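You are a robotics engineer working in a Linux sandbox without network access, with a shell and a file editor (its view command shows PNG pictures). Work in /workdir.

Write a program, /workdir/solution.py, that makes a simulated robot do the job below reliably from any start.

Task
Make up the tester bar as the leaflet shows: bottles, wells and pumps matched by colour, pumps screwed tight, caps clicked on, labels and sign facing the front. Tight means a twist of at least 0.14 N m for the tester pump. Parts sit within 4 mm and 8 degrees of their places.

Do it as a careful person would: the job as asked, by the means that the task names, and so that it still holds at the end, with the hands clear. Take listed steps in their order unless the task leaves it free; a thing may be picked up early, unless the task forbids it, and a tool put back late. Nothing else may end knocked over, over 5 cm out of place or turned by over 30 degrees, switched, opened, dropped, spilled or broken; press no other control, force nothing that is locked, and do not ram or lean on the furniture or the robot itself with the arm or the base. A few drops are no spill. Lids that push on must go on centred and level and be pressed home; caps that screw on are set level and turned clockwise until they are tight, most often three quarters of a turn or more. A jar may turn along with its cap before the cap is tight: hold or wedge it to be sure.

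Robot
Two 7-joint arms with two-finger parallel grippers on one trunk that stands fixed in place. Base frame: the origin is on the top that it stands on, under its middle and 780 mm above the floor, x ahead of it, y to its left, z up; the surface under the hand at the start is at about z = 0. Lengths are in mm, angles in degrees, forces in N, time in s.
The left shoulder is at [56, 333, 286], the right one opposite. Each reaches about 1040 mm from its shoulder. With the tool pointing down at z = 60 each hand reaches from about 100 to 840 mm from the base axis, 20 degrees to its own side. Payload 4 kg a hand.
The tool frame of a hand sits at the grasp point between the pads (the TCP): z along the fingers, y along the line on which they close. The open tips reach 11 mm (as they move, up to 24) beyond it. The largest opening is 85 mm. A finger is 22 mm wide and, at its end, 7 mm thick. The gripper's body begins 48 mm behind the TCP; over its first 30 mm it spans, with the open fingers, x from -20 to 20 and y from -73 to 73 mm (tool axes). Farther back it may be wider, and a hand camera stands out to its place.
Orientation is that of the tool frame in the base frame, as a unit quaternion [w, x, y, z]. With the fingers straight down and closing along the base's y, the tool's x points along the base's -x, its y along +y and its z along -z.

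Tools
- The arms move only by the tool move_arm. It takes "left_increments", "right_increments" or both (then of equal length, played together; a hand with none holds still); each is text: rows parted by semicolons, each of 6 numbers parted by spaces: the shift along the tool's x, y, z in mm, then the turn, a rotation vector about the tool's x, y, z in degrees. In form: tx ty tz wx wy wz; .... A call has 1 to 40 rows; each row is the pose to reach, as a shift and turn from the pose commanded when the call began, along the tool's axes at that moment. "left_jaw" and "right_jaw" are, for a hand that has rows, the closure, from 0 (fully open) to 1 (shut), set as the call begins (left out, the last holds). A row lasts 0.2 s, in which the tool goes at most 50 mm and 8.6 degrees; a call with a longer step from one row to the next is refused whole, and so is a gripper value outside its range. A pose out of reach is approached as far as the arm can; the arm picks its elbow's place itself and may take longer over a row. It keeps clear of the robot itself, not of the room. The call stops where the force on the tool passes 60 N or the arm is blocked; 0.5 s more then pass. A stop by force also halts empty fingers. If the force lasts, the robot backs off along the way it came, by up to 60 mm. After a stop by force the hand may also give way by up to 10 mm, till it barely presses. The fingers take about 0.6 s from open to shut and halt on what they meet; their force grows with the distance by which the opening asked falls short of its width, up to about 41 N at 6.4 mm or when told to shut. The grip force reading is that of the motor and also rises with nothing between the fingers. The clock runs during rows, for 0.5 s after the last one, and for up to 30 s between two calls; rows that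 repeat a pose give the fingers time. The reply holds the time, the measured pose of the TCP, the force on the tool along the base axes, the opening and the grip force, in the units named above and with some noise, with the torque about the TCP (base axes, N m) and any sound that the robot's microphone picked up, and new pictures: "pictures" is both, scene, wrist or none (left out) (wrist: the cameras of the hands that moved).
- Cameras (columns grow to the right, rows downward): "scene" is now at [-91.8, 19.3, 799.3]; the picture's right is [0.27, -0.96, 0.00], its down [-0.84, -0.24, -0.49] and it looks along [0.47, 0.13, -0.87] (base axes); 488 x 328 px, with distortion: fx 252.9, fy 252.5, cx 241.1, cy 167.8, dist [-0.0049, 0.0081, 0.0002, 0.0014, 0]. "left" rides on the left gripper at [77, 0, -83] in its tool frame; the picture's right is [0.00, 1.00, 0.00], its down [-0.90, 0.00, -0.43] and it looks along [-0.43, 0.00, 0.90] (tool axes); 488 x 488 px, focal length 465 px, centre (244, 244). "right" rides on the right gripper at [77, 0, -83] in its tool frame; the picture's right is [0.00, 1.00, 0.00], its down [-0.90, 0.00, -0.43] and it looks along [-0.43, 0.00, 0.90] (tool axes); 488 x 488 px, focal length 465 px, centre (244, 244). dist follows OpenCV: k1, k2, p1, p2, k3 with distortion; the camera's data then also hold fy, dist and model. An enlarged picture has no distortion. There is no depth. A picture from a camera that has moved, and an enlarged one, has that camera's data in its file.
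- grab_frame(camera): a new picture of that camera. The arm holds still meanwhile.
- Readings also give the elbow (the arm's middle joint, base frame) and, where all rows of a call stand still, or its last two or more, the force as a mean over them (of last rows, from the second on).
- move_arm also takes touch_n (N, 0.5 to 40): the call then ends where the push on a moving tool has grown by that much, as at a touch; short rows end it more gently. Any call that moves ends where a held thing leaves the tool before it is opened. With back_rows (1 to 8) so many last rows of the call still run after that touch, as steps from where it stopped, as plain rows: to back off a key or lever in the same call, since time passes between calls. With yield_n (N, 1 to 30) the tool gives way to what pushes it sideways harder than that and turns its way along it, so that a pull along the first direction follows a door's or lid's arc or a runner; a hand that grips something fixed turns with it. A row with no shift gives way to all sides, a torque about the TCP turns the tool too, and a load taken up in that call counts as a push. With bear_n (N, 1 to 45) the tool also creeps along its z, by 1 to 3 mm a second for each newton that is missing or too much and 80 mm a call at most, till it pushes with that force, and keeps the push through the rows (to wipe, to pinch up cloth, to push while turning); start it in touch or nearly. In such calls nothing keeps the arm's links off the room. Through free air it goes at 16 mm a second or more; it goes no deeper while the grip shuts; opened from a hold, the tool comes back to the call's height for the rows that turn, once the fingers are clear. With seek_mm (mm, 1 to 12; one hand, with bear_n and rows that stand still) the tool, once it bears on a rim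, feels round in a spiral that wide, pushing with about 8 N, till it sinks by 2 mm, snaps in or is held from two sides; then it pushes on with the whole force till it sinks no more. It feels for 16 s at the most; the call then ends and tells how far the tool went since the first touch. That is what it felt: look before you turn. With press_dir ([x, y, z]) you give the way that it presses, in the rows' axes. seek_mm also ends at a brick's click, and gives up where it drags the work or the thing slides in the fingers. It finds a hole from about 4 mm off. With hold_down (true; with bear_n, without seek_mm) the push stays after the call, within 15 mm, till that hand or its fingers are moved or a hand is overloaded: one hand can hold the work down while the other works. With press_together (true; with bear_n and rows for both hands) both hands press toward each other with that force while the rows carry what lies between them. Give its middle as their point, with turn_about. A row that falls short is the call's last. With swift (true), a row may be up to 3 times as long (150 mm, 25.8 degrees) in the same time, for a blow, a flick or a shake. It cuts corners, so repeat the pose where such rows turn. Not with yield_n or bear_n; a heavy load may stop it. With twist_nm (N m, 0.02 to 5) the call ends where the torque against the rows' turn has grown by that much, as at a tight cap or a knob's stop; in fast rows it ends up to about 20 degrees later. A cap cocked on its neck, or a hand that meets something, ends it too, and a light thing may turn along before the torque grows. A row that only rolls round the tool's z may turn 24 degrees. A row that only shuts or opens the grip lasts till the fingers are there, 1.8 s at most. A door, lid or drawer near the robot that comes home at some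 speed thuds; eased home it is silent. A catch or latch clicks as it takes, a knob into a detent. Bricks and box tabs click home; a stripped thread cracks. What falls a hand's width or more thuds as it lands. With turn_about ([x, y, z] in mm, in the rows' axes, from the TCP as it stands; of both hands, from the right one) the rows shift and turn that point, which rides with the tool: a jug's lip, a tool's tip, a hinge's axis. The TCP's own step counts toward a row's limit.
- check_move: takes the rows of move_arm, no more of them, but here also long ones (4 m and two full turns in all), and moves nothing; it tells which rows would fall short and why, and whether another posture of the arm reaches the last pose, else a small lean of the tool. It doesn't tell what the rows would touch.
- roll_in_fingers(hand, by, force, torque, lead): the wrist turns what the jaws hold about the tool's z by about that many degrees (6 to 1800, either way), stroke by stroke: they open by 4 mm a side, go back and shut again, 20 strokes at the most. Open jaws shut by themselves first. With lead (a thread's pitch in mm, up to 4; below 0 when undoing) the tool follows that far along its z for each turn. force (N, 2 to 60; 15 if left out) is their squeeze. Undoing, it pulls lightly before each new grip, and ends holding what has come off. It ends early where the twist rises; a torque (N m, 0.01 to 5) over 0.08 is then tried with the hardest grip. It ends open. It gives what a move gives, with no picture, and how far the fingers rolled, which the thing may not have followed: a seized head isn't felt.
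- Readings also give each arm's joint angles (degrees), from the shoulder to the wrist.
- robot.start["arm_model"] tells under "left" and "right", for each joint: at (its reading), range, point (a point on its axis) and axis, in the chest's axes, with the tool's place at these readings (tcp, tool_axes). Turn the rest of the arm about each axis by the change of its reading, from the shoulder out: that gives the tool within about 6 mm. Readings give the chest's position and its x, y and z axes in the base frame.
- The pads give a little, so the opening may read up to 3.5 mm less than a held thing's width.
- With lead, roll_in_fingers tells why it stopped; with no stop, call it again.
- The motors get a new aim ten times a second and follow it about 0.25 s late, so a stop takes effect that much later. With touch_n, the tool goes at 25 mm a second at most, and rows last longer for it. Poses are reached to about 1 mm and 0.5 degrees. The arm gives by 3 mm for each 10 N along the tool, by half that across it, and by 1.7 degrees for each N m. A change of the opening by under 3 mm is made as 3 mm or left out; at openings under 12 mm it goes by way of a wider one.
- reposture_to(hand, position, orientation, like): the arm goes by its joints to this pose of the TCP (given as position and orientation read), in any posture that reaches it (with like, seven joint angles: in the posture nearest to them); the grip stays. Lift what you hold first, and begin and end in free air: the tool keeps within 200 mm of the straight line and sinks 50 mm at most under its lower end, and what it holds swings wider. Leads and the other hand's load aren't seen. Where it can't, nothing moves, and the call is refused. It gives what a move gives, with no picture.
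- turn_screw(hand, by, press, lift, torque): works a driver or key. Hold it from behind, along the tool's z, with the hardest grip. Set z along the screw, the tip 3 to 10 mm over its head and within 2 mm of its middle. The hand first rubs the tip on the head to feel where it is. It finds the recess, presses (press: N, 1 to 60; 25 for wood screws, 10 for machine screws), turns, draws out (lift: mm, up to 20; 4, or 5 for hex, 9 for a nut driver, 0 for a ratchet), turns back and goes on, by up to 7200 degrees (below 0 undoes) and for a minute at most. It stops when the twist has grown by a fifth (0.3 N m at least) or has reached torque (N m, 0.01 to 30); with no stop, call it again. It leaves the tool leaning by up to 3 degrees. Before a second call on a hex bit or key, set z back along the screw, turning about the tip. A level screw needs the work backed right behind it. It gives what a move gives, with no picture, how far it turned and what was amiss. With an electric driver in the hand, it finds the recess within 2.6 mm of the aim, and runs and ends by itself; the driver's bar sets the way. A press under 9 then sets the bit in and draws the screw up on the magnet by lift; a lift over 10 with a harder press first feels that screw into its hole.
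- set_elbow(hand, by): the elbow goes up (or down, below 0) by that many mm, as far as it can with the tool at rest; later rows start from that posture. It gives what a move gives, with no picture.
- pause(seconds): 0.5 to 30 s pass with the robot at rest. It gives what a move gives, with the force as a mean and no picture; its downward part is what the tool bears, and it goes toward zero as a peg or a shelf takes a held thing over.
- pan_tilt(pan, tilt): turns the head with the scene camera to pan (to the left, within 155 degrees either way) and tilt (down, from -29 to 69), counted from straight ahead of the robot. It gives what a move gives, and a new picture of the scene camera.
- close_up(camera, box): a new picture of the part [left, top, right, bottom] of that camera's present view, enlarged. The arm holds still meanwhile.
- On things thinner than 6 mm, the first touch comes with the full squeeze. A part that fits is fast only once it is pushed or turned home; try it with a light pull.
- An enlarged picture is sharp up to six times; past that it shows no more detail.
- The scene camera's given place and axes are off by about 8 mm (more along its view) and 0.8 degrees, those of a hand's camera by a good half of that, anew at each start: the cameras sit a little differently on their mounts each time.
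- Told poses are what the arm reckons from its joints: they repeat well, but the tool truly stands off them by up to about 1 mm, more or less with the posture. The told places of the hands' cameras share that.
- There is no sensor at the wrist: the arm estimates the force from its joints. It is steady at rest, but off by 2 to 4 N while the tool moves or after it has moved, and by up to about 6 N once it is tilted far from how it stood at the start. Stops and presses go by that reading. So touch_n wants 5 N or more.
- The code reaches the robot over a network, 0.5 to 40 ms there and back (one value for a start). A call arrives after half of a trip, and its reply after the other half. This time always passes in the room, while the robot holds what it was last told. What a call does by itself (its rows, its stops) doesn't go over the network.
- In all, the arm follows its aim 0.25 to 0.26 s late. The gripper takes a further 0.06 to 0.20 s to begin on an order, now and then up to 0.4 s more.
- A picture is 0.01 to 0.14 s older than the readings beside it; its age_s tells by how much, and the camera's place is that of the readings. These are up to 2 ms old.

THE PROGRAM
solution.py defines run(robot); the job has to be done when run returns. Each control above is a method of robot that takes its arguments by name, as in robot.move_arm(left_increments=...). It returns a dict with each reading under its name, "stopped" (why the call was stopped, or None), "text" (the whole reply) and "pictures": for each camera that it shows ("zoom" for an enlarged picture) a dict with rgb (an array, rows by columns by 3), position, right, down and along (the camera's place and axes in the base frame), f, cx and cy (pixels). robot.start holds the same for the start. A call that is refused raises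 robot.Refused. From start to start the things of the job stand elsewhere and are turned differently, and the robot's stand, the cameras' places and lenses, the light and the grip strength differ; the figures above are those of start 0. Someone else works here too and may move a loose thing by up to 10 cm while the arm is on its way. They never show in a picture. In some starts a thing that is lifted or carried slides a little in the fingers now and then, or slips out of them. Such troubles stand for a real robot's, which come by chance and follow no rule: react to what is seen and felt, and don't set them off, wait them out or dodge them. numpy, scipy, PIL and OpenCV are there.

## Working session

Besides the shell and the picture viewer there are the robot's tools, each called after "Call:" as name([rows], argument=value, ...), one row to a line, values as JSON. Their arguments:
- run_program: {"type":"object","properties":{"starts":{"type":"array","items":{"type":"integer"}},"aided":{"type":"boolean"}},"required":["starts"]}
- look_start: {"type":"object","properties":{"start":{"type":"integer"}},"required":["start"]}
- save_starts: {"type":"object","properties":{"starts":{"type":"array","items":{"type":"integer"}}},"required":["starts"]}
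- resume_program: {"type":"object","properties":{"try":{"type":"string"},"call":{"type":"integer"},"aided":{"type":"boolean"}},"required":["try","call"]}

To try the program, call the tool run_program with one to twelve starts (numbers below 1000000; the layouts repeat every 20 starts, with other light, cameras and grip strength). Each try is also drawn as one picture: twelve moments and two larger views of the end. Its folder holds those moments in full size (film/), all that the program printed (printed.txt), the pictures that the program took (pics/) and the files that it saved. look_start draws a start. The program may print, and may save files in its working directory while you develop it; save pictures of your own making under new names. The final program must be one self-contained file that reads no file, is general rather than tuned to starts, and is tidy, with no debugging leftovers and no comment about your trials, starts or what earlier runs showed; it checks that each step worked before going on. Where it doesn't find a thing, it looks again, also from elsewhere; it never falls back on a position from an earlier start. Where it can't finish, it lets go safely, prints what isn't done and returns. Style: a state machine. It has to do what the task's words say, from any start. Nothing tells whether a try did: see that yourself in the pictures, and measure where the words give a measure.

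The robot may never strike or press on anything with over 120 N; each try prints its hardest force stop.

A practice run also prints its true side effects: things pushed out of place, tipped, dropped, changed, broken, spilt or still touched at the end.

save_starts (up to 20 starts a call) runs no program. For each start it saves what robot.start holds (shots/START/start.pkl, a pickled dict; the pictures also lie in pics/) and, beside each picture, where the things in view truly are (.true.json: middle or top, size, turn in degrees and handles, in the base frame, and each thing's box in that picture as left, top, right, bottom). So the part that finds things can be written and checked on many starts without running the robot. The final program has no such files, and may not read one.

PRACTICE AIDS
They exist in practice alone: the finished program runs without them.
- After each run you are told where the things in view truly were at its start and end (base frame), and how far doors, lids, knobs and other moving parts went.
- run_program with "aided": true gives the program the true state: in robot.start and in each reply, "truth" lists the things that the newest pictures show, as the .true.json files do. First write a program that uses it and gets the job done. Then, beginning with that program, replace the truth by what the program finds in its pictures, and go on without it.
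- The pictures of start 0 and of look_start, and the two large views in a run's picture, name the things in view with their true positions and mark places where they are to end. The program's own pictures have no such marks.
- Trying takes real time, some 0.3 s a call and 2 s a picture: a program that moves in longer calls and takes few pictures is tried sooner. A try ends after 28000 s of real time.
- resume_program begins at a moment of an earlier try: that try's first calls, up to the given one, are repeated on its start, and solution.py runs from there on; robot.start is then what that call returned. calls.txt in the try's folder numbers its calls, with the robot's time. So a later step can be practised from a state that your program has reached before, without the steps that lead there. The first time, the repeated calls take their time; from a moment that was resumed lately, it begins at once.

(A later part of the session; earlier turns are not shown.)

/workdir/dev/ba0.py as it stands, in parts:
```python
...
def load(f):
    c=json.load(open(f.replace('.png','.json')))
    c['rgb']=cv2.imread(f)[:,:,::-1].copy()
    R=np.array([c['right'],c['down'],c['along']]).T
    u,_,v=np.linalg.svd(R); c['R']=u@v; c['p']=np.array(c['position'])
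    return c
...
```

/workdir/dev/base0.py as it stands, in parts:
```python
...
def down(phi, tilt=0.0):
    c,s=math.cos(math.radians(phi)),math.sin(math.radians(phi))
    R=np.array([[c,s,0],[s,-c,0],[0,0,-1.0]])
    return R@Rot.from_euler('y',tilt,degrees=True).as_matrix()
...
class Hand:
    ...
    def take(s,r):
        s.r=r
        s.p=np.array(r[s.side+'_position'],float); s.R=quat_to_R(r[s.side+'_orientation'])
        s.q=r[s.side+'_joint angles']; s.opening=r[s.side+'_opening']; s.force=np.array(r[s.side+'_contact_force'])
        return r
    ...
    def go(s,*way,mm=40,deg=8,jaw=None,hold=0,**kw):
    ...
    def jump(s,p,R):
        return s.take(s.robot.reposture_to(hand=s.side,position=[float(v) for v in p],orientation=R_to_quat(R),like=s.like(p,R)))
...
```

View /workdir/pics/a.png

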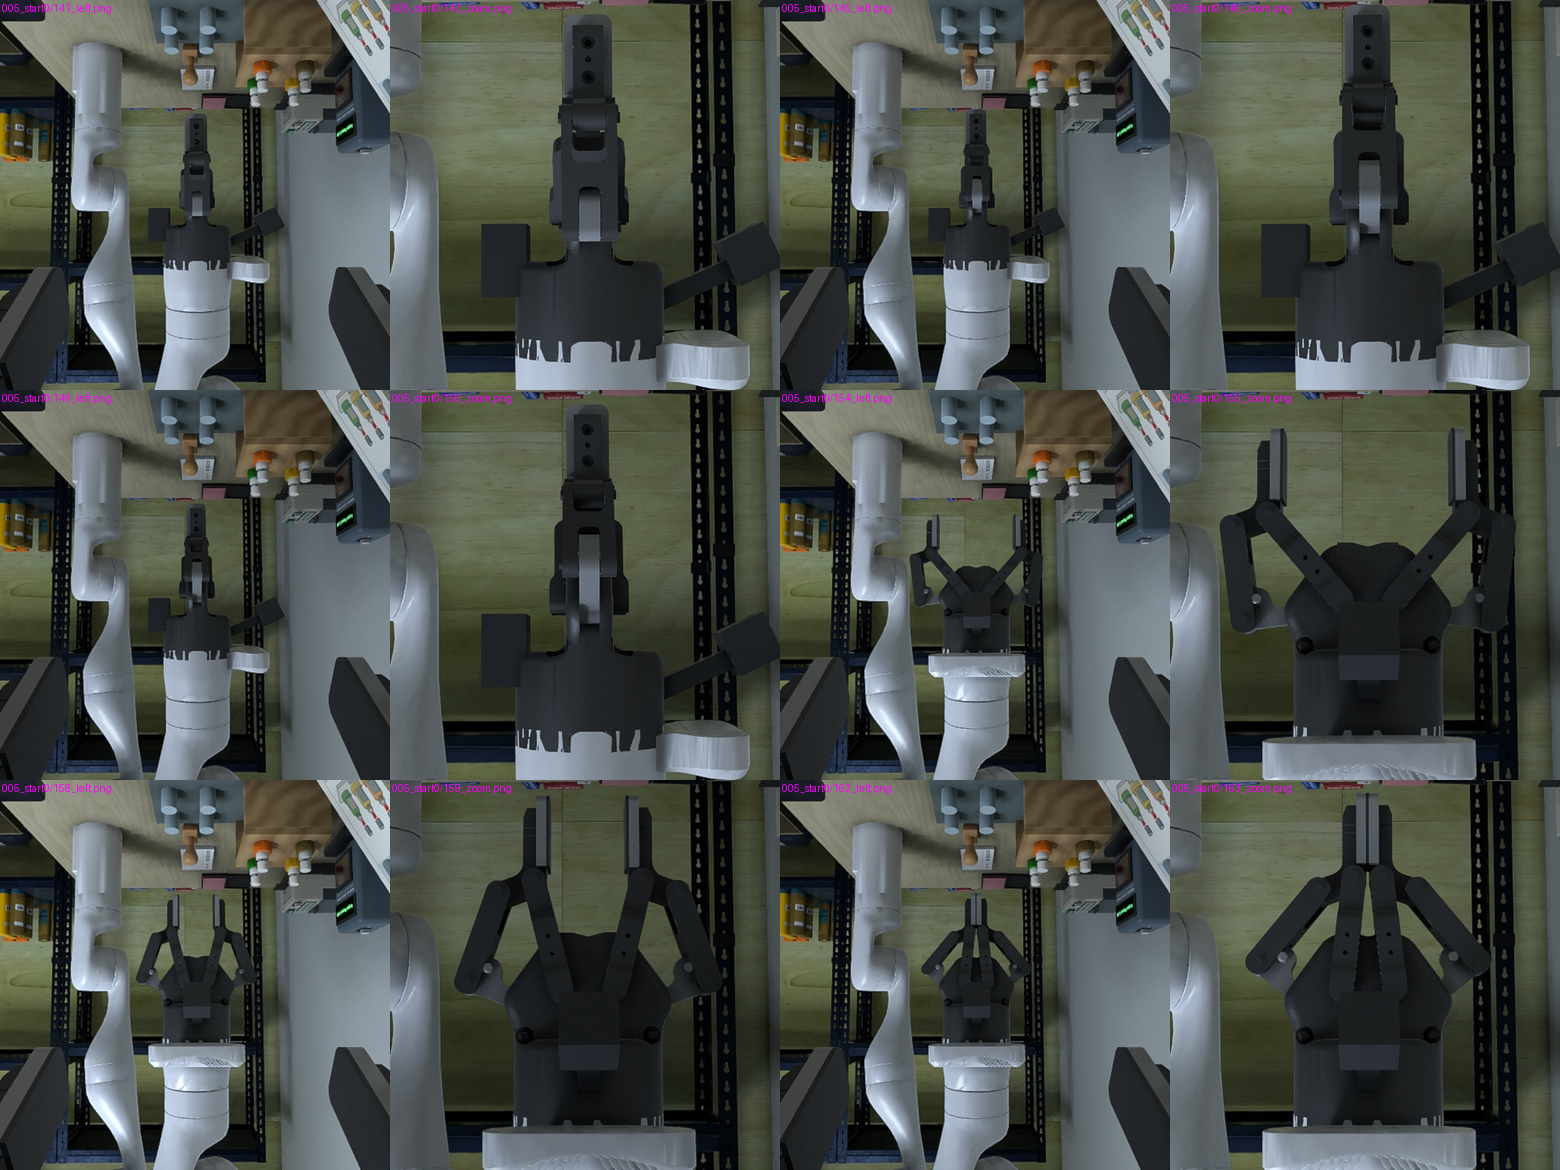

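View /workdir/pics/b.png

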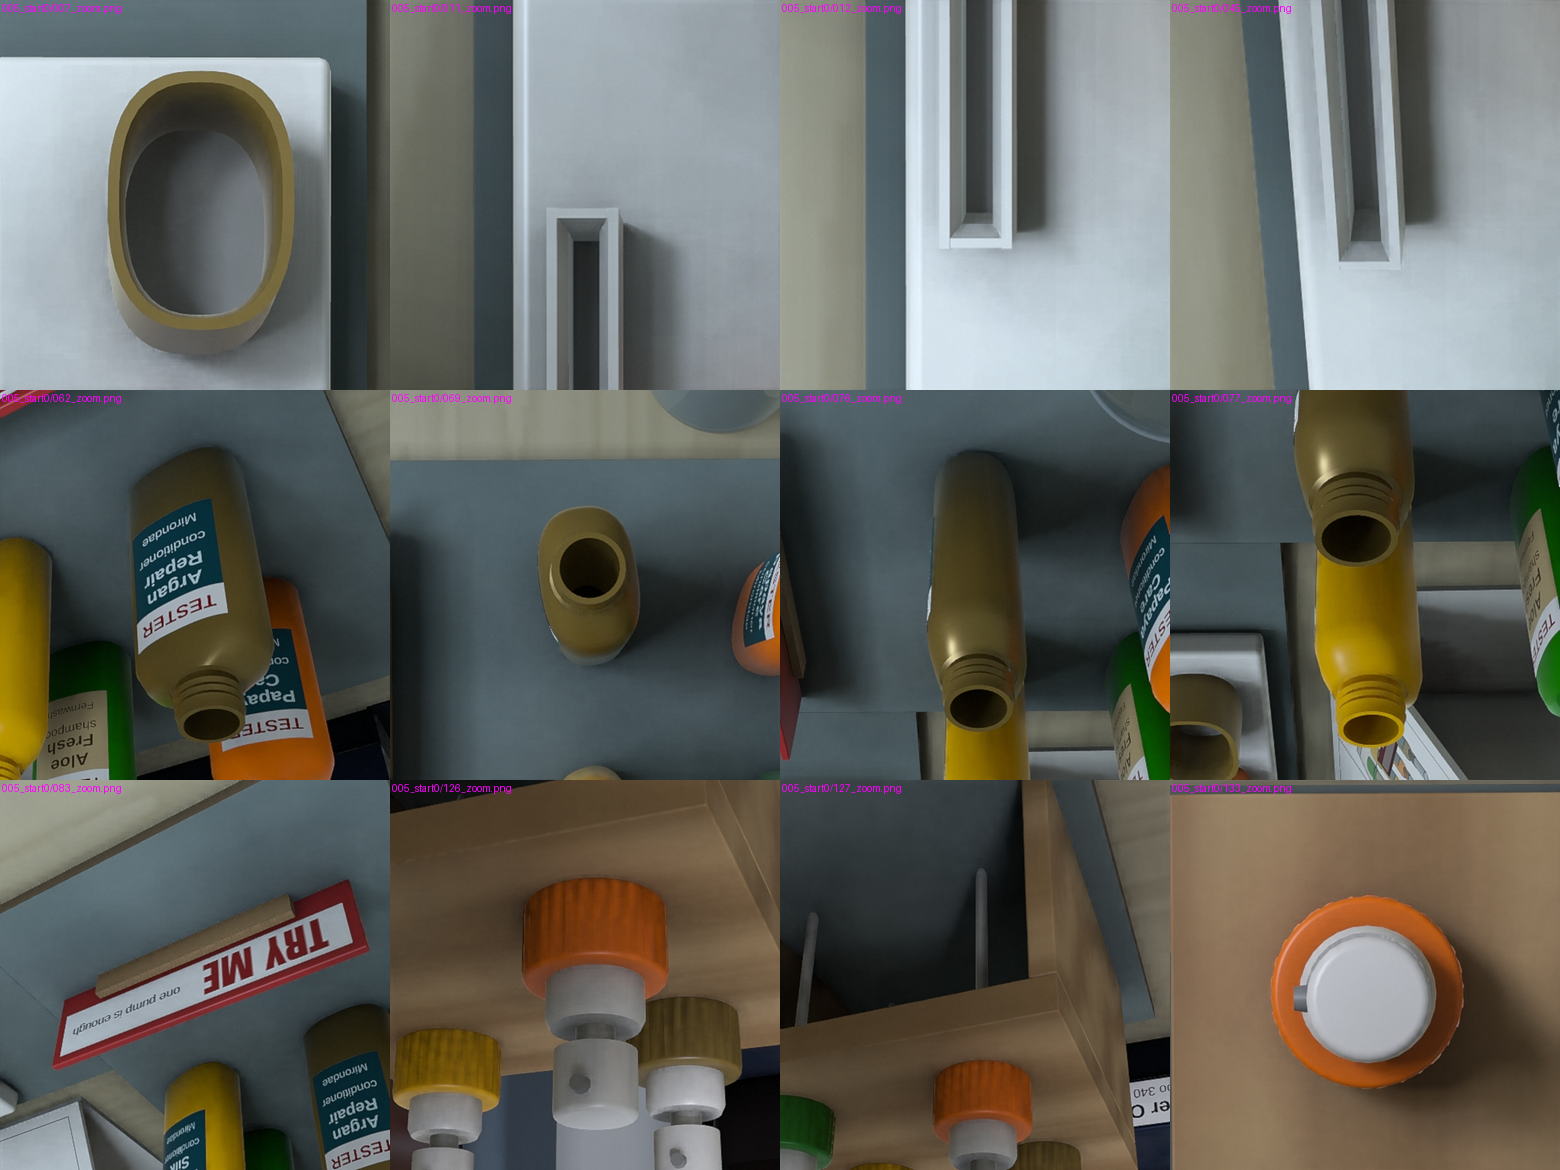

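```bash
cd /workdir; cat > dev/meas.py <<'EOF'
import json,glob,sys,numpy as np,cv2
from scipy.spatial.transform import Rotation as Rot
from scipy.optimize import least_squares
np.set_printoptions(suppress=True,precision=2,linewidth=170)
class V:
    def __init__(s,f):
        c=json.load(open(f.replace('.png','.json'))); s.name=f
        s.rgb=cv2.imread(f)[:,:,::-1].copy(); s.im=cv2.GaussianBlur(s.rgb.astype(np.float32),(0,0),0.8)
        R=np.array([c['right'],c['down'],c['along']]).T
        u,_,v=np.linalg.svd(R); s.R=u@v; s.p=np.array(c['position']); s.f=c['f']; s.c=np.array([c['cx'],c['cy']])
    def proj(s,P,m):
        p=s.p+s.R@m[:3]; R=s.R@Rot.from_rotvec(m[3:6],degrees=True).as_matrix()
        q=(P-p)@R; return q[:,:2]/q[:,2:]*s.f+s.c
def oval(a,b,n,z,k=64):
    t=np.linspace(0,2*np.pi,k,endpoint=False); c,s=np.cos(t),np.sin(t)
    r=(abs(c/a)**n+abs(s/b)**n)**(-1/n)
    return np.c_[r*c,r*s,np.full(k,z)]
def edges(v,uv,nrm,reach):
    st=max(0.5,reach/30); o=np.arange(-reach-st,reach+st*1.5,st); tan=nrm[:,::-1]*[1,-1]
    pr=0
    for t in(-2,-1,0,1,2):
        g=(uv[:,None]+nrm[:,None]*o[None,:,None]+tan[:,None]*t-0.5).astype(np.float32)
        pr=pr+cv2.remap(v.im,g[...,0],g[...,1],cv2.INTER_LINEAR,borderMode=cv2.BORDER_REPLICATE)/5
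    g=np.linalg.norm(pr[:,2:]-pr[:,:-2],axis=2)/(2*st); o=o[1:-1]
    k=np.argmax((g*np.exp(-.5*(o/reach)**2))[:,1:-1],1)+1; i=np.arange(len(k))
    a,b,c=g[i,k-1],g[i,k],g[i,k+1]
    d=o[k]+st*np.clip(0.5*(a-c)/np.minimum(a-2*b+c,-1e-6),-1,1)
    ok=(b>=a)&(b>=c)&(b>2)&(uv>3).all(1)&(uv<485).all(1)
    return d,ok
def fit(views,model,x0,reaches,prior=None):
    """model(x,view)->(points, next points, mount)"""
    x=np.array(x0,float)
    for rmm in reaches:
        obs=[]
        for v in views:
            P,Q,m=model(x,v); uv=v.proj(P,m); t=v.proj(Q,m)-uv; t/=np.linalg.norm(t,axis=1)[:,None]+1e-9
            n=t[:,::-1]*[1,-1]; sc=v.f/np.linalg.norm(P.mean(0)-v.p)
            d,ok=edges(v,uv,n,max(1.5,rmm*sc)); obs.append((uv+n*d[:,None],n,ok,sc))
        def res(x):
            r=[]
            for v,(e,n,ok,sc) in zip(views,obs):
                P,Q,m=model(x,v); r.append((((v.proj(P,m)-e)*n).sum(1)/sc)[ok])
            return np.concatenate(r+([prior(x)] if prior else []))
        x=least_squares(res,x,loss='cauchy',f_scale=max(0.1,rmm/4),x_scale='jac',max_nfev=15).x
    r=res(x); print('med',np.median(abs(r)).round(3),len(r))
    return x
def draw(views,model,x,out,cols=4):
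    ims=[]
    for v in views:
        P,Q,m=model(x,v); im=v.rgb.copy()
        for u in v.proj(P,m):
            if abs(u).max()<2000: cv2.circle(im,(int((u[0]-.5)*16),int((u[1]-.5)*16)),12,(255,0,255),-1,cv2.LINE_AA,4)
        ims.append(im)
    while len(ims)%cols: ims.append(ims[0]*0)
    cv2.imwrite(out,np.vstack([np.hstack(ims[i:i+cols]) for i in range(0,len(ims),cols)])[:,:,::-1])
EOF
cat > dev/m1.py <<'EOF'
from meas import *
R='runs/005_start0/pics/'
def grp(n): return [V(R+'%03d_zoom.png'%(n+i)) for i in range(1,5) ]
def rz(a): return Rot.from_euler('z',a,degrees=True).as_matrix()
for hand,G in (('left',[6,17,28,39,50]),('right',[92,103,114])):
    views=[]
    for g,n in enumerate(G):
        for v in grp(n): v.g=g; views.append(v)
    def model(x,v,inner=False):
        m=x[:6]; bx,by,bz,yaw,pitch,a,b,n=x[6:14]
        P=[];Q=[]
        for i in range(4):
            o=oval(b,a,n,0)+[0,(1.5-i)*pitch,0]; P.append(o);Q.append(np.roll(o,1,0))
        T=lambda A:np.vstack(A)@rz(yaw).T+[bx,by,bz]+(x[14+3*v.g:17+3*v.g] if len(x)>14 else 0)
        return T(P),T(Q),m
    x0=[0,0,0,0,0,0,260,270,50,0,78,29.2,21,2.6]
    base=x0
    # start from colour centroids
    from scipy.optimize import least_squares
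    pr=lambda x:np.r_[x[:3]/20,x[3:6]/2,(x[10:14]-base[10:14])*[1,1,1,3]]
    wide=[V(R+'%03d_%s.png'%(n,hand)) for n in G]
    for g,v in enumerate(wide): v.g=g
    x=fit(wide,model,x0,[8,6,4,3,2,1.5,1],lambda x:pr(x)*5); print(x)
    x=fit(views,model,x,[2,1.5,1,1,.7],lambda x:pr(x)*.01); print(hand,x)
    draw(views[:12],model,x,f'pics/a_{hand}.png')
    x2=fit(views,model,np.r_[x,np.zeros(3*len(G))],[1,.7,.5],lambda y:np.r_[y[14:]*.1,(y[:3]-x[:3])*10]); print(x2[:14]); print(x2[14:].reshape(-1,3))
    np.save(f'dev/m_{hand}.npy',x)
EOF
cd /workdir && time PYTHONPATH=dev python3 dev/m1.py
```

```text
Traceback (most recent call last):
  File "/workdir/dev/m1.py", line 1, in <module>
    from meas import *
  File "/workdir/dev/meas.py", line 1, in <module>
    import json,glob,sys,numpy as np,cv2
ModuleNotFoundError: No module named 'cv2'

real	0m0.259s
user	0m0.195s
sys	0m0.036s
```

```bash
cd /workdir && echo $PYTHONPATH; time python3 dev/m1.py
```

```text
med 0.164 698
[ -1.46  -5.22 -19.99  -0.49   0.12   0.23 262.47 269.37  49.91  -0.17  82.84  29.07  20.64   2.4 ]
med 0.165 926
left [ -1.29  -5.32 -16.42  -0.51   0.09   0.42 262.13 269.42  50.43  -0.36  82.02  28.89  20.43   2.42]
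med 0.064 822
[ -1.29  -5.32 -16.42  -0.12   0.14   0.32 262.51 269.2   45.55  -0.25  82.87  29.26  20.66   2.4 ]
[[-0.11  2.67  0.1 ]
 [-0.63 -2.16  0.08]
 [ 1.73 -0.17 -0.4 ]
 [ 0.36  0.02 -0.28]
 [-0.33  0.21  0.54]]
med 0.117 449
[ -0.54  -4.52  -3.51  -0.57   0.03  -0.02 261.05 269.36  51.01   0.09  78.    27.5   19.52   2.6 ]
med 0.097 577
right [ -1.9   -4.16 -29.48  -0.47   0.25  -0.61 262.14 272.61  52.85   0.69  84.12  29.38  21.05   2.66]
med 0.07 503
[ -1.9   -4.16 -29.48  -0.46   0.2   -0.11 262.7  272.28  52.73   0.2   84.06  29.36  21.04   2.67]
[[ 0.34  0.06 -1.05]
 [ 0.15 -0.27  0.49]
 [-0.55  0.2   0.2 ]]
real	0m13.551s
user	0m22.658s
sys	0m0.268s
```

```bash
cd /workdir && sed -i 's/pr=lambda x:np.r_\[x\[:3\]\/20,x\[3:6\]\/2,(x\[10:14\]-base\[10:14\])\*\[1,1,1,3\]\]/pr=lambda x:np.r_[x[:3]\/20,x[3:6]\/2,(x[10:14]-base[10:14])*[1,1,1,3]]/' dev/m1.py && python3 - <<'EOF'
import re
s=open('dev/m1.py').read()
s=s.replace("bx,by,bz,yaw,pitch,a,b,n=x[6:14]","bx,by,bz,yaw,pitch,a,b,n=x[6:14]; pitch=78")
s=s.replace("x0=[0,0,0,0,0,0,260,270,50,0,78,29.2,21,2.6]","x0=[0,0,0,0,0,0,262,270,50,0,78,28,20,2.6]")
open('dev/m1.py','w').write(s)
EOF
python3 dev/m1.py
```

```text
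med 0.109 741
[ -1.39  -2.91  -0.85  -0.26   0.12   0.06 261.15 269.73  50.51  -0.01  78.    26.14  19.43   2.73]
med 0.107 1082
left [ -1.88  -3.56  -0.7   -0.32   0.21   0.18 261.09 269.71  49.98  -0.09  78.    26.05  19.48   2.75]
med 0.04 1038
[-1.88e+00 -3.56e+00 -7.04e-01  4.26e-02  2.32e-01  6.65e-03  2.61e+02  2.70e+02  4.91e+01  6.52e-02  3.94e+08  2.62e+01  1.95e+01  2.71e+00]
[[-0.07  2.    0.52]
 [-0.39 -2.07  0.48]
 [ 2.24 -0.01  0.03]
 [ 0.06  1.43 -0.96]
 [-0.17 -1.51 -0.3 ]]
med 0.106 454
[ -0.5   -5.17  -3.54  -0.69   0.02   0.01 261.12 269.83  51.03   0.05  78.    28.21  19.56   2.48]
med 0.089 660
right [ -0.56  -3.95  -3.53  -0.47   0.03   0.03 261.08 270.26  51.25   0.02  78.    28.75  19.58   2.43]
med 0.05 622
[     -0.57      -3.95      -3.53      -0.47       0.21      -0.14     261.46     270.43      51.31       0.23 -495099.3       28.73      19.56       2.45]
[[ 0.26  1.14 -0.3 ]
 [-1.57 -0.69  0.44]
 [ 0.4  -0.09 -0.11]]
```

View /workdir/pics/a_left.png

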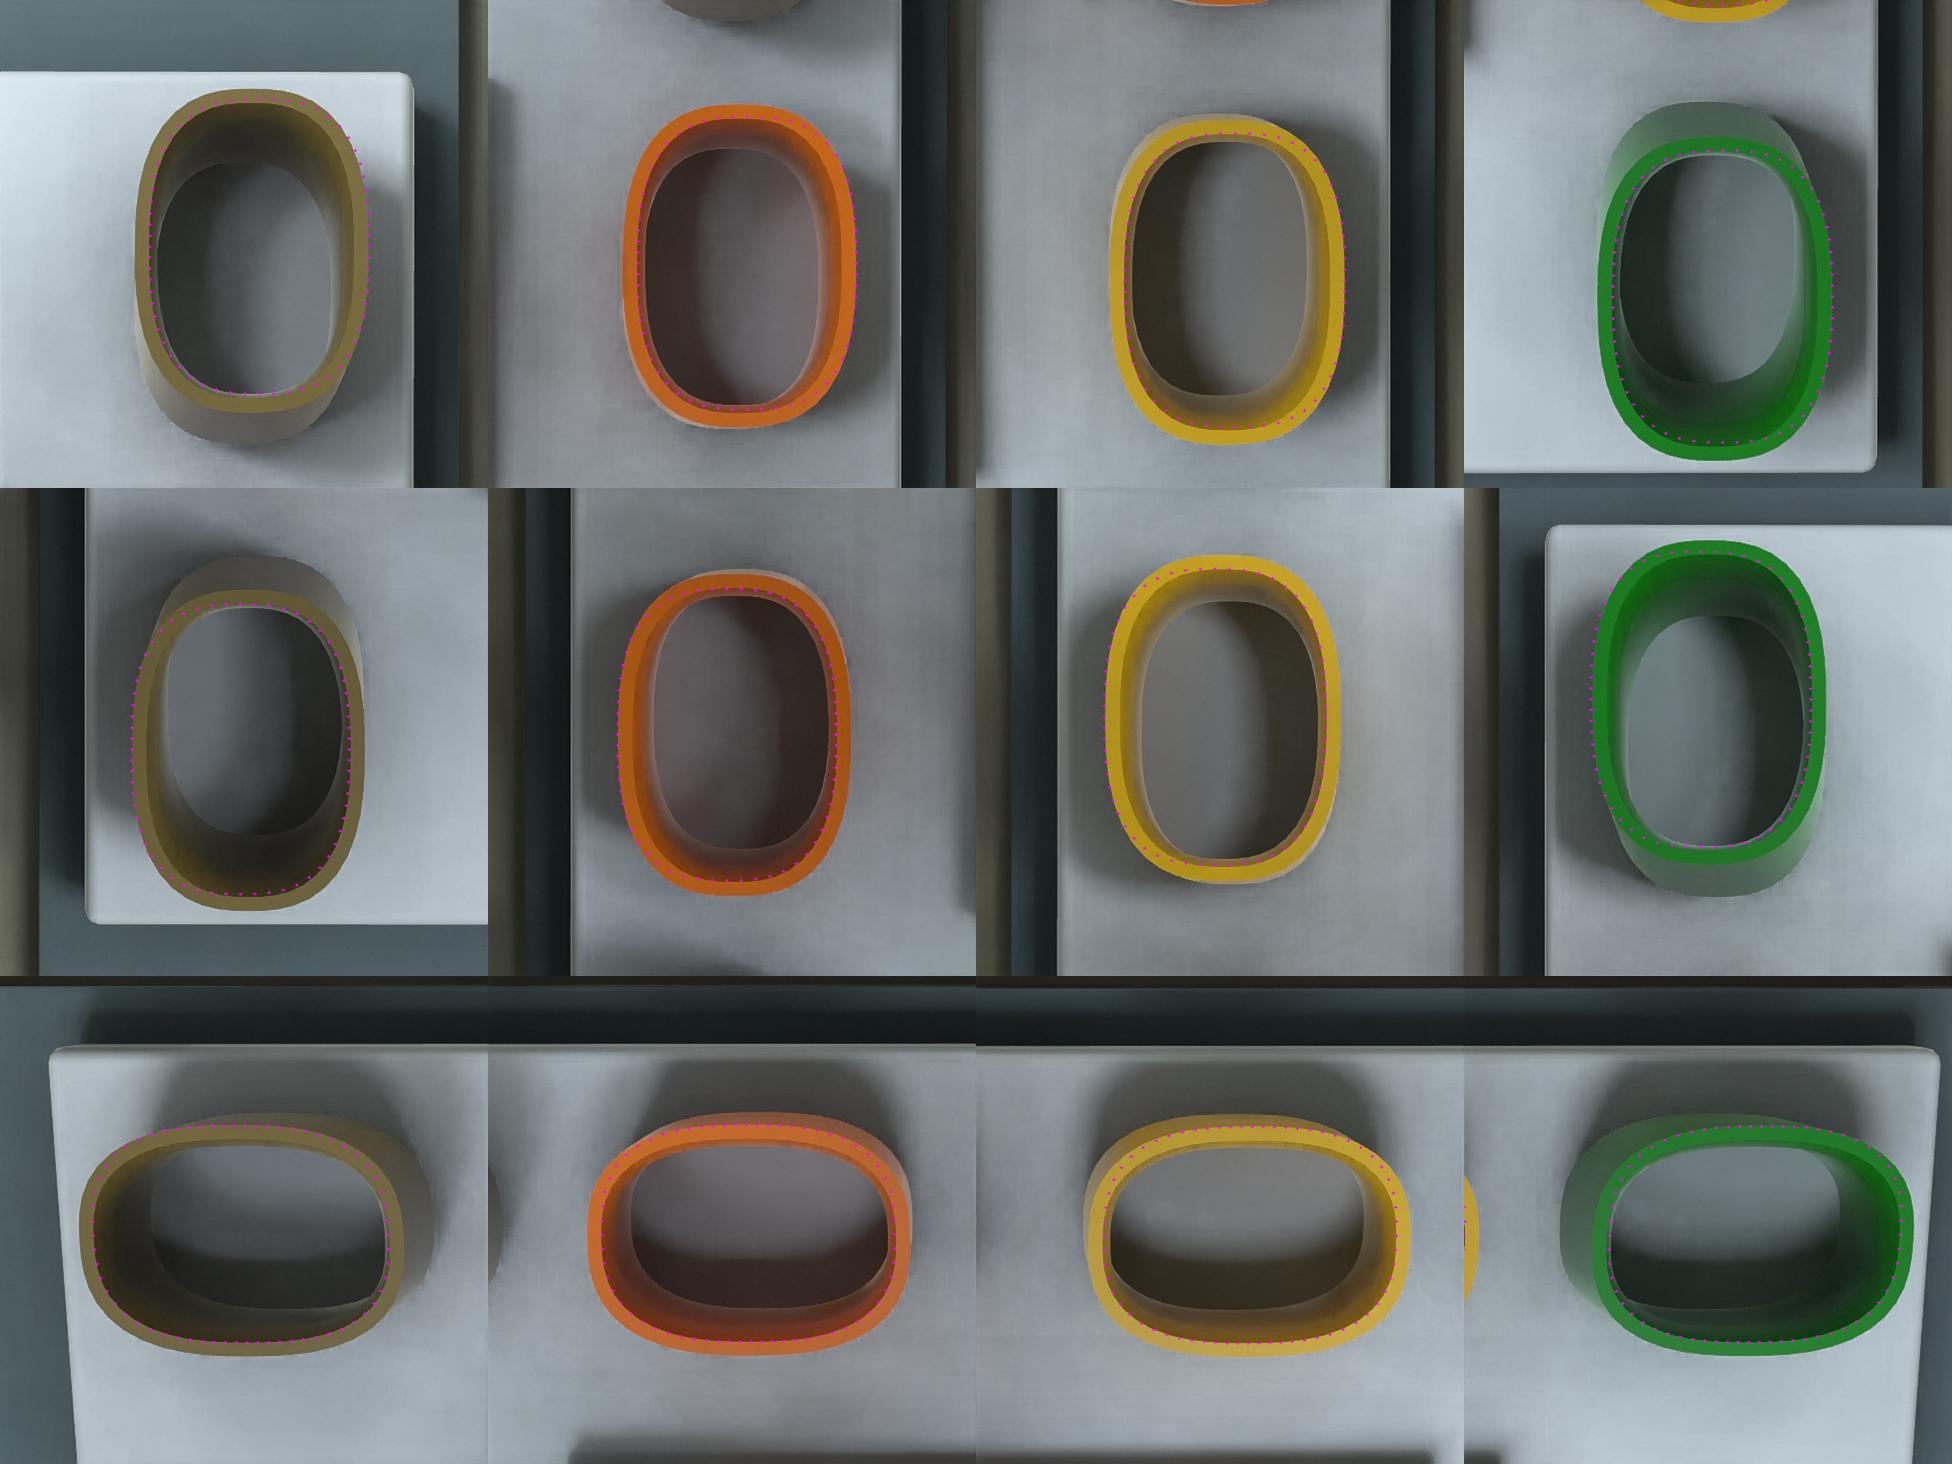

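```bash
cd /workdir && cat > dev/m1.py <<'EOF'
from meas import *
R='runs/005_start0/pics/'
def grp(n): return [V(R+'%03d_zoom.png'%(n+i)) for i in range(1,5) ]
def rz(a): return Rot.from_euler('z',a,degrees=True).as_matrix()
for hand,G,m0 in (('left',[6,17,28,39,50],[-.5,-3,-.7,-.3,.2,0]),('right',[92,103,114],[-.5,-4,-3,-.5,0,0])):
    views=[]
    for g,n in enumerate(G):
        for v in grp(n): v.g=g; views.append(v)
    def model(x,v,inner=False):
        m=x[:6]; bx,by,bz,yaw,w,a,b,n=x[6:14]; pitch=78
        P=[];Q=[]
        for i in range(4):
          for k in (0,w):
            o=oval(b-k,a-k,n,0)+[0,(1.5-i)*pitch,0]; P.append(o);Q.append(np.roll(o,1,0))
        T=lambda A:np.vstack(A)@rz(yaw).T+[bx,by,bz]+(x[14+3*v.g:17+3*v.g] if len(x)>14 else 0)
        return T(P),T(Q),m
    x=m0+[260,270,50,0,2.5,29,21,2.6]
    base=np.array(x)
    pr=lambda x:np.r_[x[:3]/20,x[3:6]/2,(x[10:14]-base[10:14])*[1,1,1,3]]
    x=fit(views,model,x,[2,2,1.5,1.5,1,1],lambda x:pr(x)*20); print(hand,x)
    x=fit(views,model,x,[1,1,.7],lambda x:pr(x)*.01); print(hand,x)
    draw(views[:8],model,x,f'pics/a_{hand}.png')
    x2=fit(views,model,np.r_[x,np.zeros(3*len(G))],[1,.7,.5],lambda y:np.r_[y[14:]*.1,(y[:6]-x[:6])*100]); print(x2[:14]); print(x2[14:].reshape(-1,3))
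    np.save(f'dev/m_{hand}.npy',x); np.save(f'dev/m2_{hand}.npy',x2)
EOF
python3 dev/m1.py
```

```text
med 0.095 2613
left [ -1.85  -2.33  -0.85  -0.09   0.2    0.16 259.81 269.69  49.72  -0.08   2.56  28.81  20.78   2.58]
med 0.084 2465
left [ -1.87  -2.4   -0.83  -0.11   0.21   0.21 259.81 269.67  49.69  -0.12   2.55  28.81  20.78   2.58]
med 0.027 2637
[ -1.87  -2.4   -0.83   0.06   0.21   0.21 259.94 269.66  49.33  -0.13   2.54  28.8   20.79   2.58]
[[-0.23  0.93  0.22]
 [-0.25 -1.06  0.16]
 [ 1.21  0.12 -0.06]
 [-0.06  0.56 -0.61]
 [-0.1  -0.79  0.18]]
med 0.09 1560
right [ -0.32  -3.83  -3.11  -0.44  -0.02   0.01 259.77 270.33  50.83   0.04   2.56  28.76  20.81   2.59]
med 0.074 1466
right [  0.79  -3.92  -3.22  -0.46  -0.2    0.61 260.24 270.11  50.85  -0.59   2.56  28.77  20.82   2.58]
med 0.033 1523
[  0.79  -3.92  -3.22  -0.46  -0.05   0.61 260.62 270.21  50.9   -0.55   2.55  28.81  20.8    2.58]
[[ 0.29  0.85 -0.24]
 [-1.33 -0.58  0.38]
 [ 0.38 -0.1  -0.11]]
```

```bash
cd /workdir && cat > dev/m2.py <<'EOF'
from meas import *
R='runs/005_start0/pics/'
def rz(a): return Rot.from_euler('z',a,degrees=True).as_matrix()
mL=np.array([-1.87,-2.0,-0.83,0.06,0.21,0.1]); mR=np.array([-0.3,-3.8,-3.1,-0.44,0,0])
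def hull(v,P,m,step=1.5):
    uv=v.proj(P,m); h=cv2.convexHull(uv.astype(np.float32),returnPoints=False)[:,0]
    return h
def lines(C,k):
    P=[];Q=[]
    for a,b in zip(C,np.roll(C,1,0)):
        n=max(2,int(np.linalg.norm(b-a)/k)); t=(np.arange(n)+.5)[:,None]/n
        P.append(a+(b-a)*t);Q.append(a+(b-a)*(t+.01))
    return np.vstack(P),np.vstack(Q)
# slot
views=[]
for g,n in enumerate([6,17,28,39,50]):
    for i in (5,6):
        v=V(R+'%03d_zoom.png'%(n+i)); v.g=g; views.append(v)
x2=np.load('dev/m2_left.npy')
def rect(a,b,ka,kb):
    t=np.linspace(-.97,.97,ka); s=np.linspace(-.7,.7,kb)
    P=np.vstack([np.c_[t*0+b,t*a],np.c_[t*0-b,t*a],np.c_[s*b,s*0+a],np.c_[s*b,s*0-a]])
    Q=P+np.vstack([np.tile([0,1],(2*ka,1)),np.tile([1,0],(2*kb,1))])
    return P,Q
def model(x,v):
    sx,sy,sz,a,b,w=x
    P,Q=map(np.vstack,zip(rect(a,b,120,6),rect(a-w,b-w,120,6)))
    T=lambda A:(np.c_[A,np.zeros(len(A))]+[sx,sy,sz])@rz(x2[9]).T+x2[6:9]+x2[14+3*v.g:17+3*v.g]
    return T(P),T(Q),x2[:6]
x=fit(views,model,[-54,0,-16,79,5.5,1.5],[3,2,2,1,1,.7,.5]); print(x)
draw(views[:8],model,x,'pics/a.png')
def bp(f,m,u,v,plane):
    w=V(R+f); p=w.p+w.R@m[:3]; RR=w.R@Rot.from_rotvec(m[3:6],degrees=True).as_matrix()
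    d=RR@np.array([(u-w.c[0])/w.f,(v-w.c[1])/w.f,1]); return p,d
# rectified side views onto the vertical plane through an axis
def side(f,m,c,z0,z1,half,s=6):
    w=V(R+f); d=np.array(c)-w.p[:2]; d/=np.linalg.norm(d); e=np.array([d[1],-d[0]])
    U,Z=np.meshgrid(np.arange(-half*s,half*s)/s,np.arange(z1*s,z0*s,-1)/s)
    P=np.stack([c[0]+U*e[0],c[1]+U*e[1],Z],-1).reshape(-1,3)
    g=(w.proj(P,m)-.5).reshape(*U.shape,2).astype(np.float32)
    im=cv2.remap(w.rgb,g[...,0],g[...,1],cv2.INTER_CUBIC)
    for z in range(z0,z1,10):
        cv2.line(im,(0,(z1-z)*s),(20,(z1-z)*s),(255,0,255)); cv2.putText(im,str(z),(0,(z1-z)*s-2),0,.4,(255,0,255))
    return im
ims=[side('126_zoom.png',mR,[370,-171],0,160,35),side('127_zoom.png',mR,[370,-171],0,160,35),side('062_zoom.png',mL,[335,615],0,160,35),side('077_zoom.png',mL,[340,525],0,160,35)]
cv2.imwrite('pics/b.png',np.hstack(ims)[:,:,::-1])
EOF
python3 dev/m2.py
```

```text
med 0.022 1074
[-54.24   0.01 -15.06  77.25   4.66   0.  ]
```

View /workdir/pics/a.png

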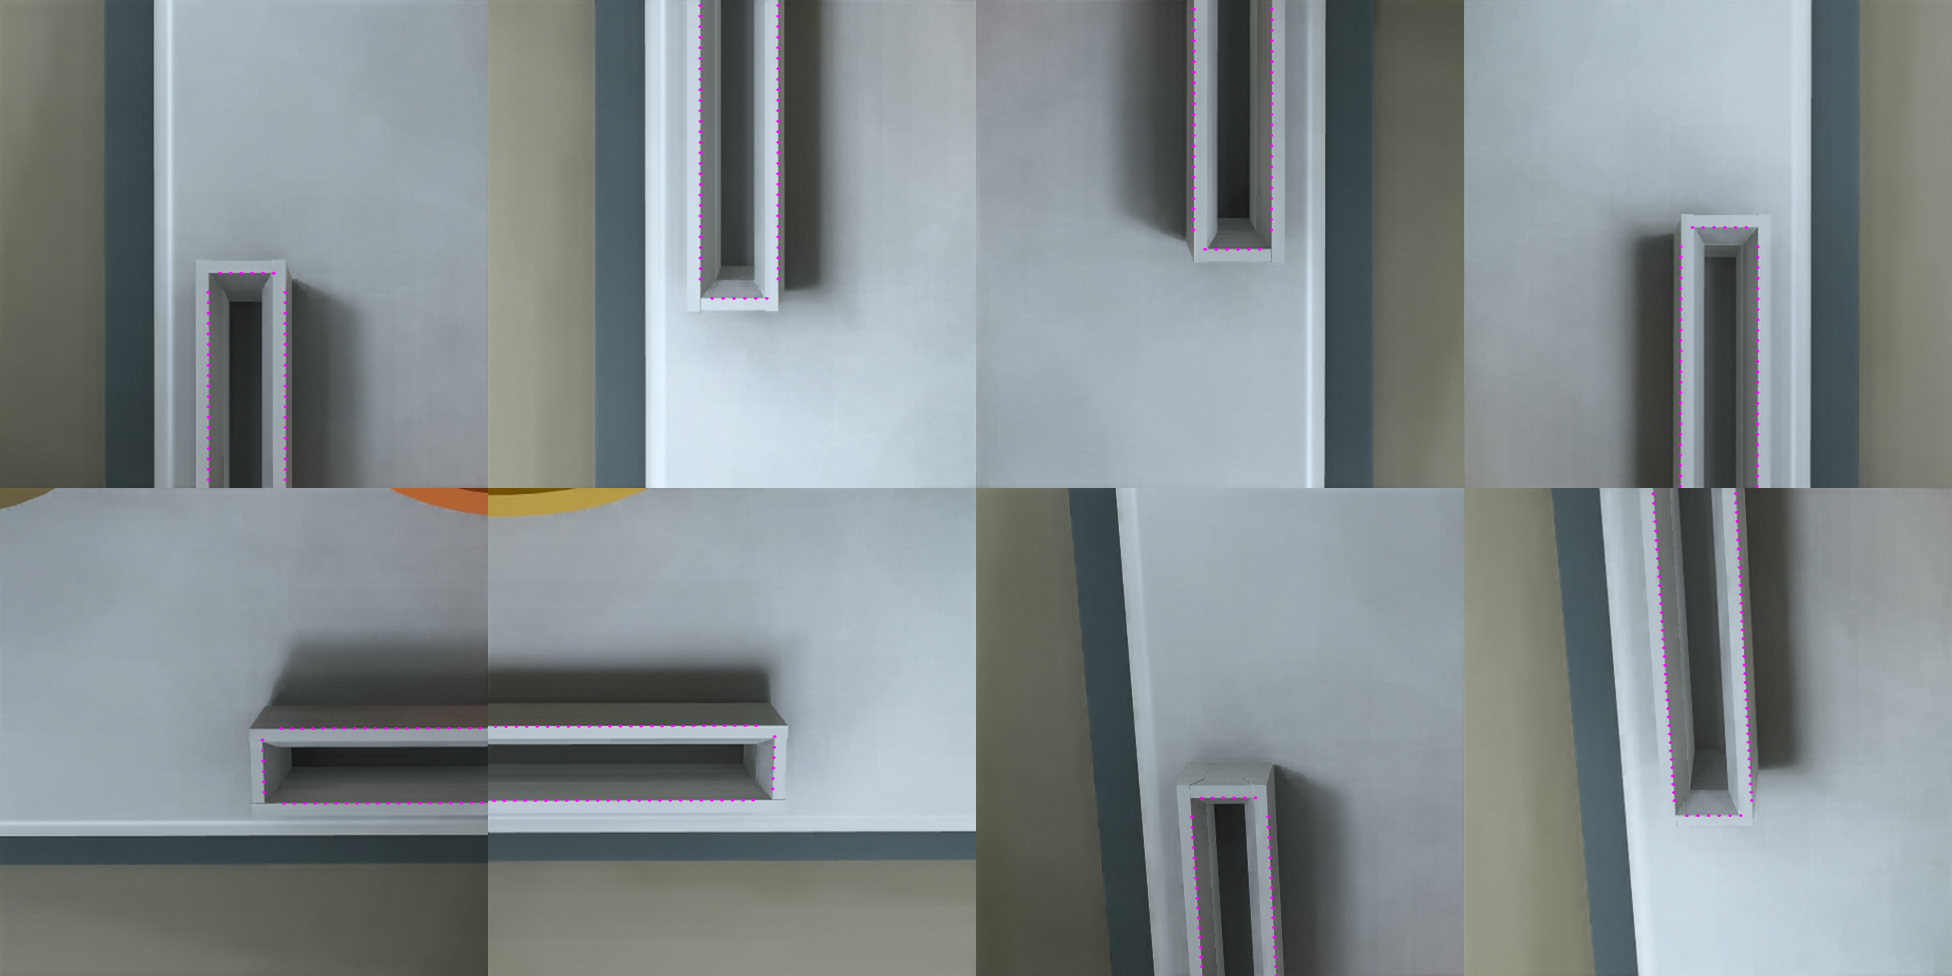

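View /workdir/pics/b.png

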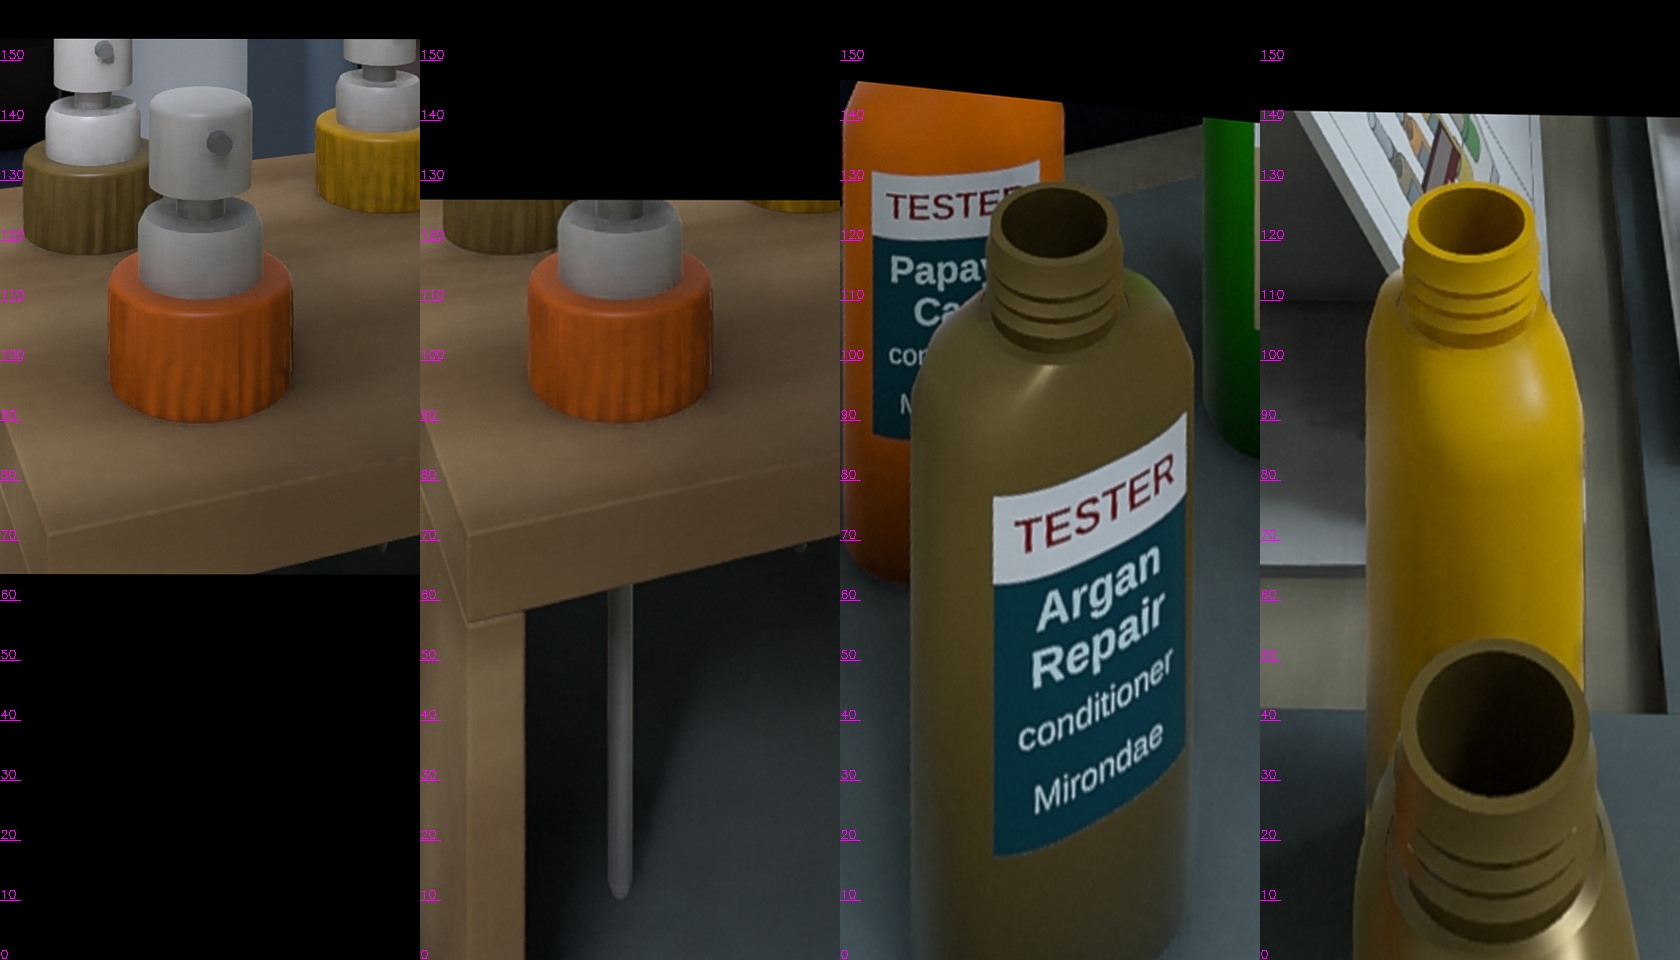

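```bash
cd /workdir; cat > dev/ex3.py <<'EOF'
def show(tag,H,r):
    s=H.side
    print(tag,'t',r['clock'],'p',H.p,'F',r[s+'_contact_force'],'T',r[s+'_wrist_torque'],'op',H.opening,'gf',r[s+'_grip_force'],'stop',r['stopped'],'q',H.q)
    extra=[l for l in r['text'].split('\n') if not l.startswith(('left_','right_','chest','head','clock'))]
    if extra: print('    ',extra)
def truth(H,names):
    r=H.robot.grab_frame(camera=H.side)
    for t in r['truth']:
        if t['name'] in names and 100<t['centre'][0]<300 and 100<t['centre'][1]<200 or t['name'] in names and np.linalg.norm(np.array(t['centre'])-H.p)<75: print('     truth',{k:v for k,v in t.items() if k not in('box',)})
def jaw(w): return 1-w/85
def run(robot):
    L=Hand(robot,'left'); R=Hand(robot,'right')
    B=['tester bottle','tester pump','dust cap','tester bar']
    L.go((L.p+[0,0,380-L.p[2]],None)); R.go((R.p+[0,0,380-R.p[2]],None)); R.jump([300,-300,380],down(90))
    L.jump([415,522,340],down(84))
    L.go(([415,522,160],down(84)),jaw=jaw(50)); truth(L,B)
    show('down',L,L.go(([415,522,96],down(84)),touch_n=8,mm=10)); truth(L,B)
    show('grip',L,L.go((L.p,None),jaw=1,hold=4)); truth(L,B)
    show('lift',L,L.go((L.p+[0,0,150],None),mm=20)); truth(L,B)
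    show('carry',L,L.go(([260,470,246],down(90)),([260,153,246],down(90)),([260,153,150],None),mm=25)); truth(L,B)
    show('corr',L,L.go(([260,153,145],down(90)),hold=2))
    show('in',L,L.go(([260,153,100],down(90)),touch_n=8,mm=3)); truth(L,B)
    show('open',L,L.go((L.p,None),jaw=jaw(50),hold=3)); truth(L,B)
    L.go((L.p+[0,0,100],None)); truth(L,B)
    L.go(([260,300,340],None)); L.jump([200,650,380],down(150))
    R.jump([370,-241,340],down(30))
    R.go(([370,-241,190],down(30)),jaw=jaw(50),hold=1); truth(R,B)
    show('down',R,R.go(([370,-241,123],down(30)),touch_n=8,mm=10)); truth(R,B)
    show('grip',R,R.go((R.p,None),jaw=1,hold=4)); truth(R,B)
    show('lift',R,R.go(([370,-241,230],None),mm=10)); truth(R,B)
    show('carry',R,R.go(([260,-50,260],down(60)),([260,153,260],down(60)),mm=25,hold=1)); truth(R,B)
    show('corr',R,R.go(([260,153,255],down(60)),hold=2))
    show('in',R,R.go(([260,153,170],down(60)),mm=8,hold=2)); truth(R,B)
    show('in',R,R.go(([260,153,140],down(60)),touch_n=6,mm=1)); truth(R,B)
    R.take(robot.pause(seconds=1)); show('rest',R,R.r)
    for k in range(3):
        r=R.take(robot.roll_in_fingers(hand='right',by=360,force=15,torque=0.2,lead=3)); show('roll',R,r); truth(R,B)
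        if 'twist' in r['text'] or 'tight' in r['text']: break
    R.go((R.p+[0,0,80],None),jaw=jaw(50)); truth(R,B)
    R.go(([260,0,300],None))
    R.jump([281,-168,340],down(120))
    R.go(([281,-168,110],down(120)),jaw=jaw(46),hold=1); truth(R,B)
    show('down',R,R.go(([281,-168,42],down(120)),touch_n=8,mm=10)); truth(R,B)
    show('grip',R,R.go((R.p,None),jaw=jaw(23),hold=4)); truth(R,B)
    show('lift',R,R.go(([281,-168,130],None),([260,50,230],down(60)),([260,153,230],down(60)),mm=20)); truth(R,B)
    show('corr',R,R.go(([260,153,210],down(60)),hold=2)); truth(R,B)
    show('in',R,R.go(([260,153,160],down(60)),touch_n=6,mm=1.5)); truth(R,B)
    for k in range(8):
        r=R.go((np.array([260,153,R.p[2]-1.5]),down(60)),hold=3); show('push',R,r)
        if r['right_contact_force'][2]>35: break
    truth(R,B)
    show('open',R,R.go((R.p,None),jaw=jaw(46),hold=3)); truth(R,B)
    R.go((R.p+[0,0,80],None)); truth(R,B)
EOF
cat dev/base0.py dev/ex3.py > solution.py
```

```text
(no output)
```

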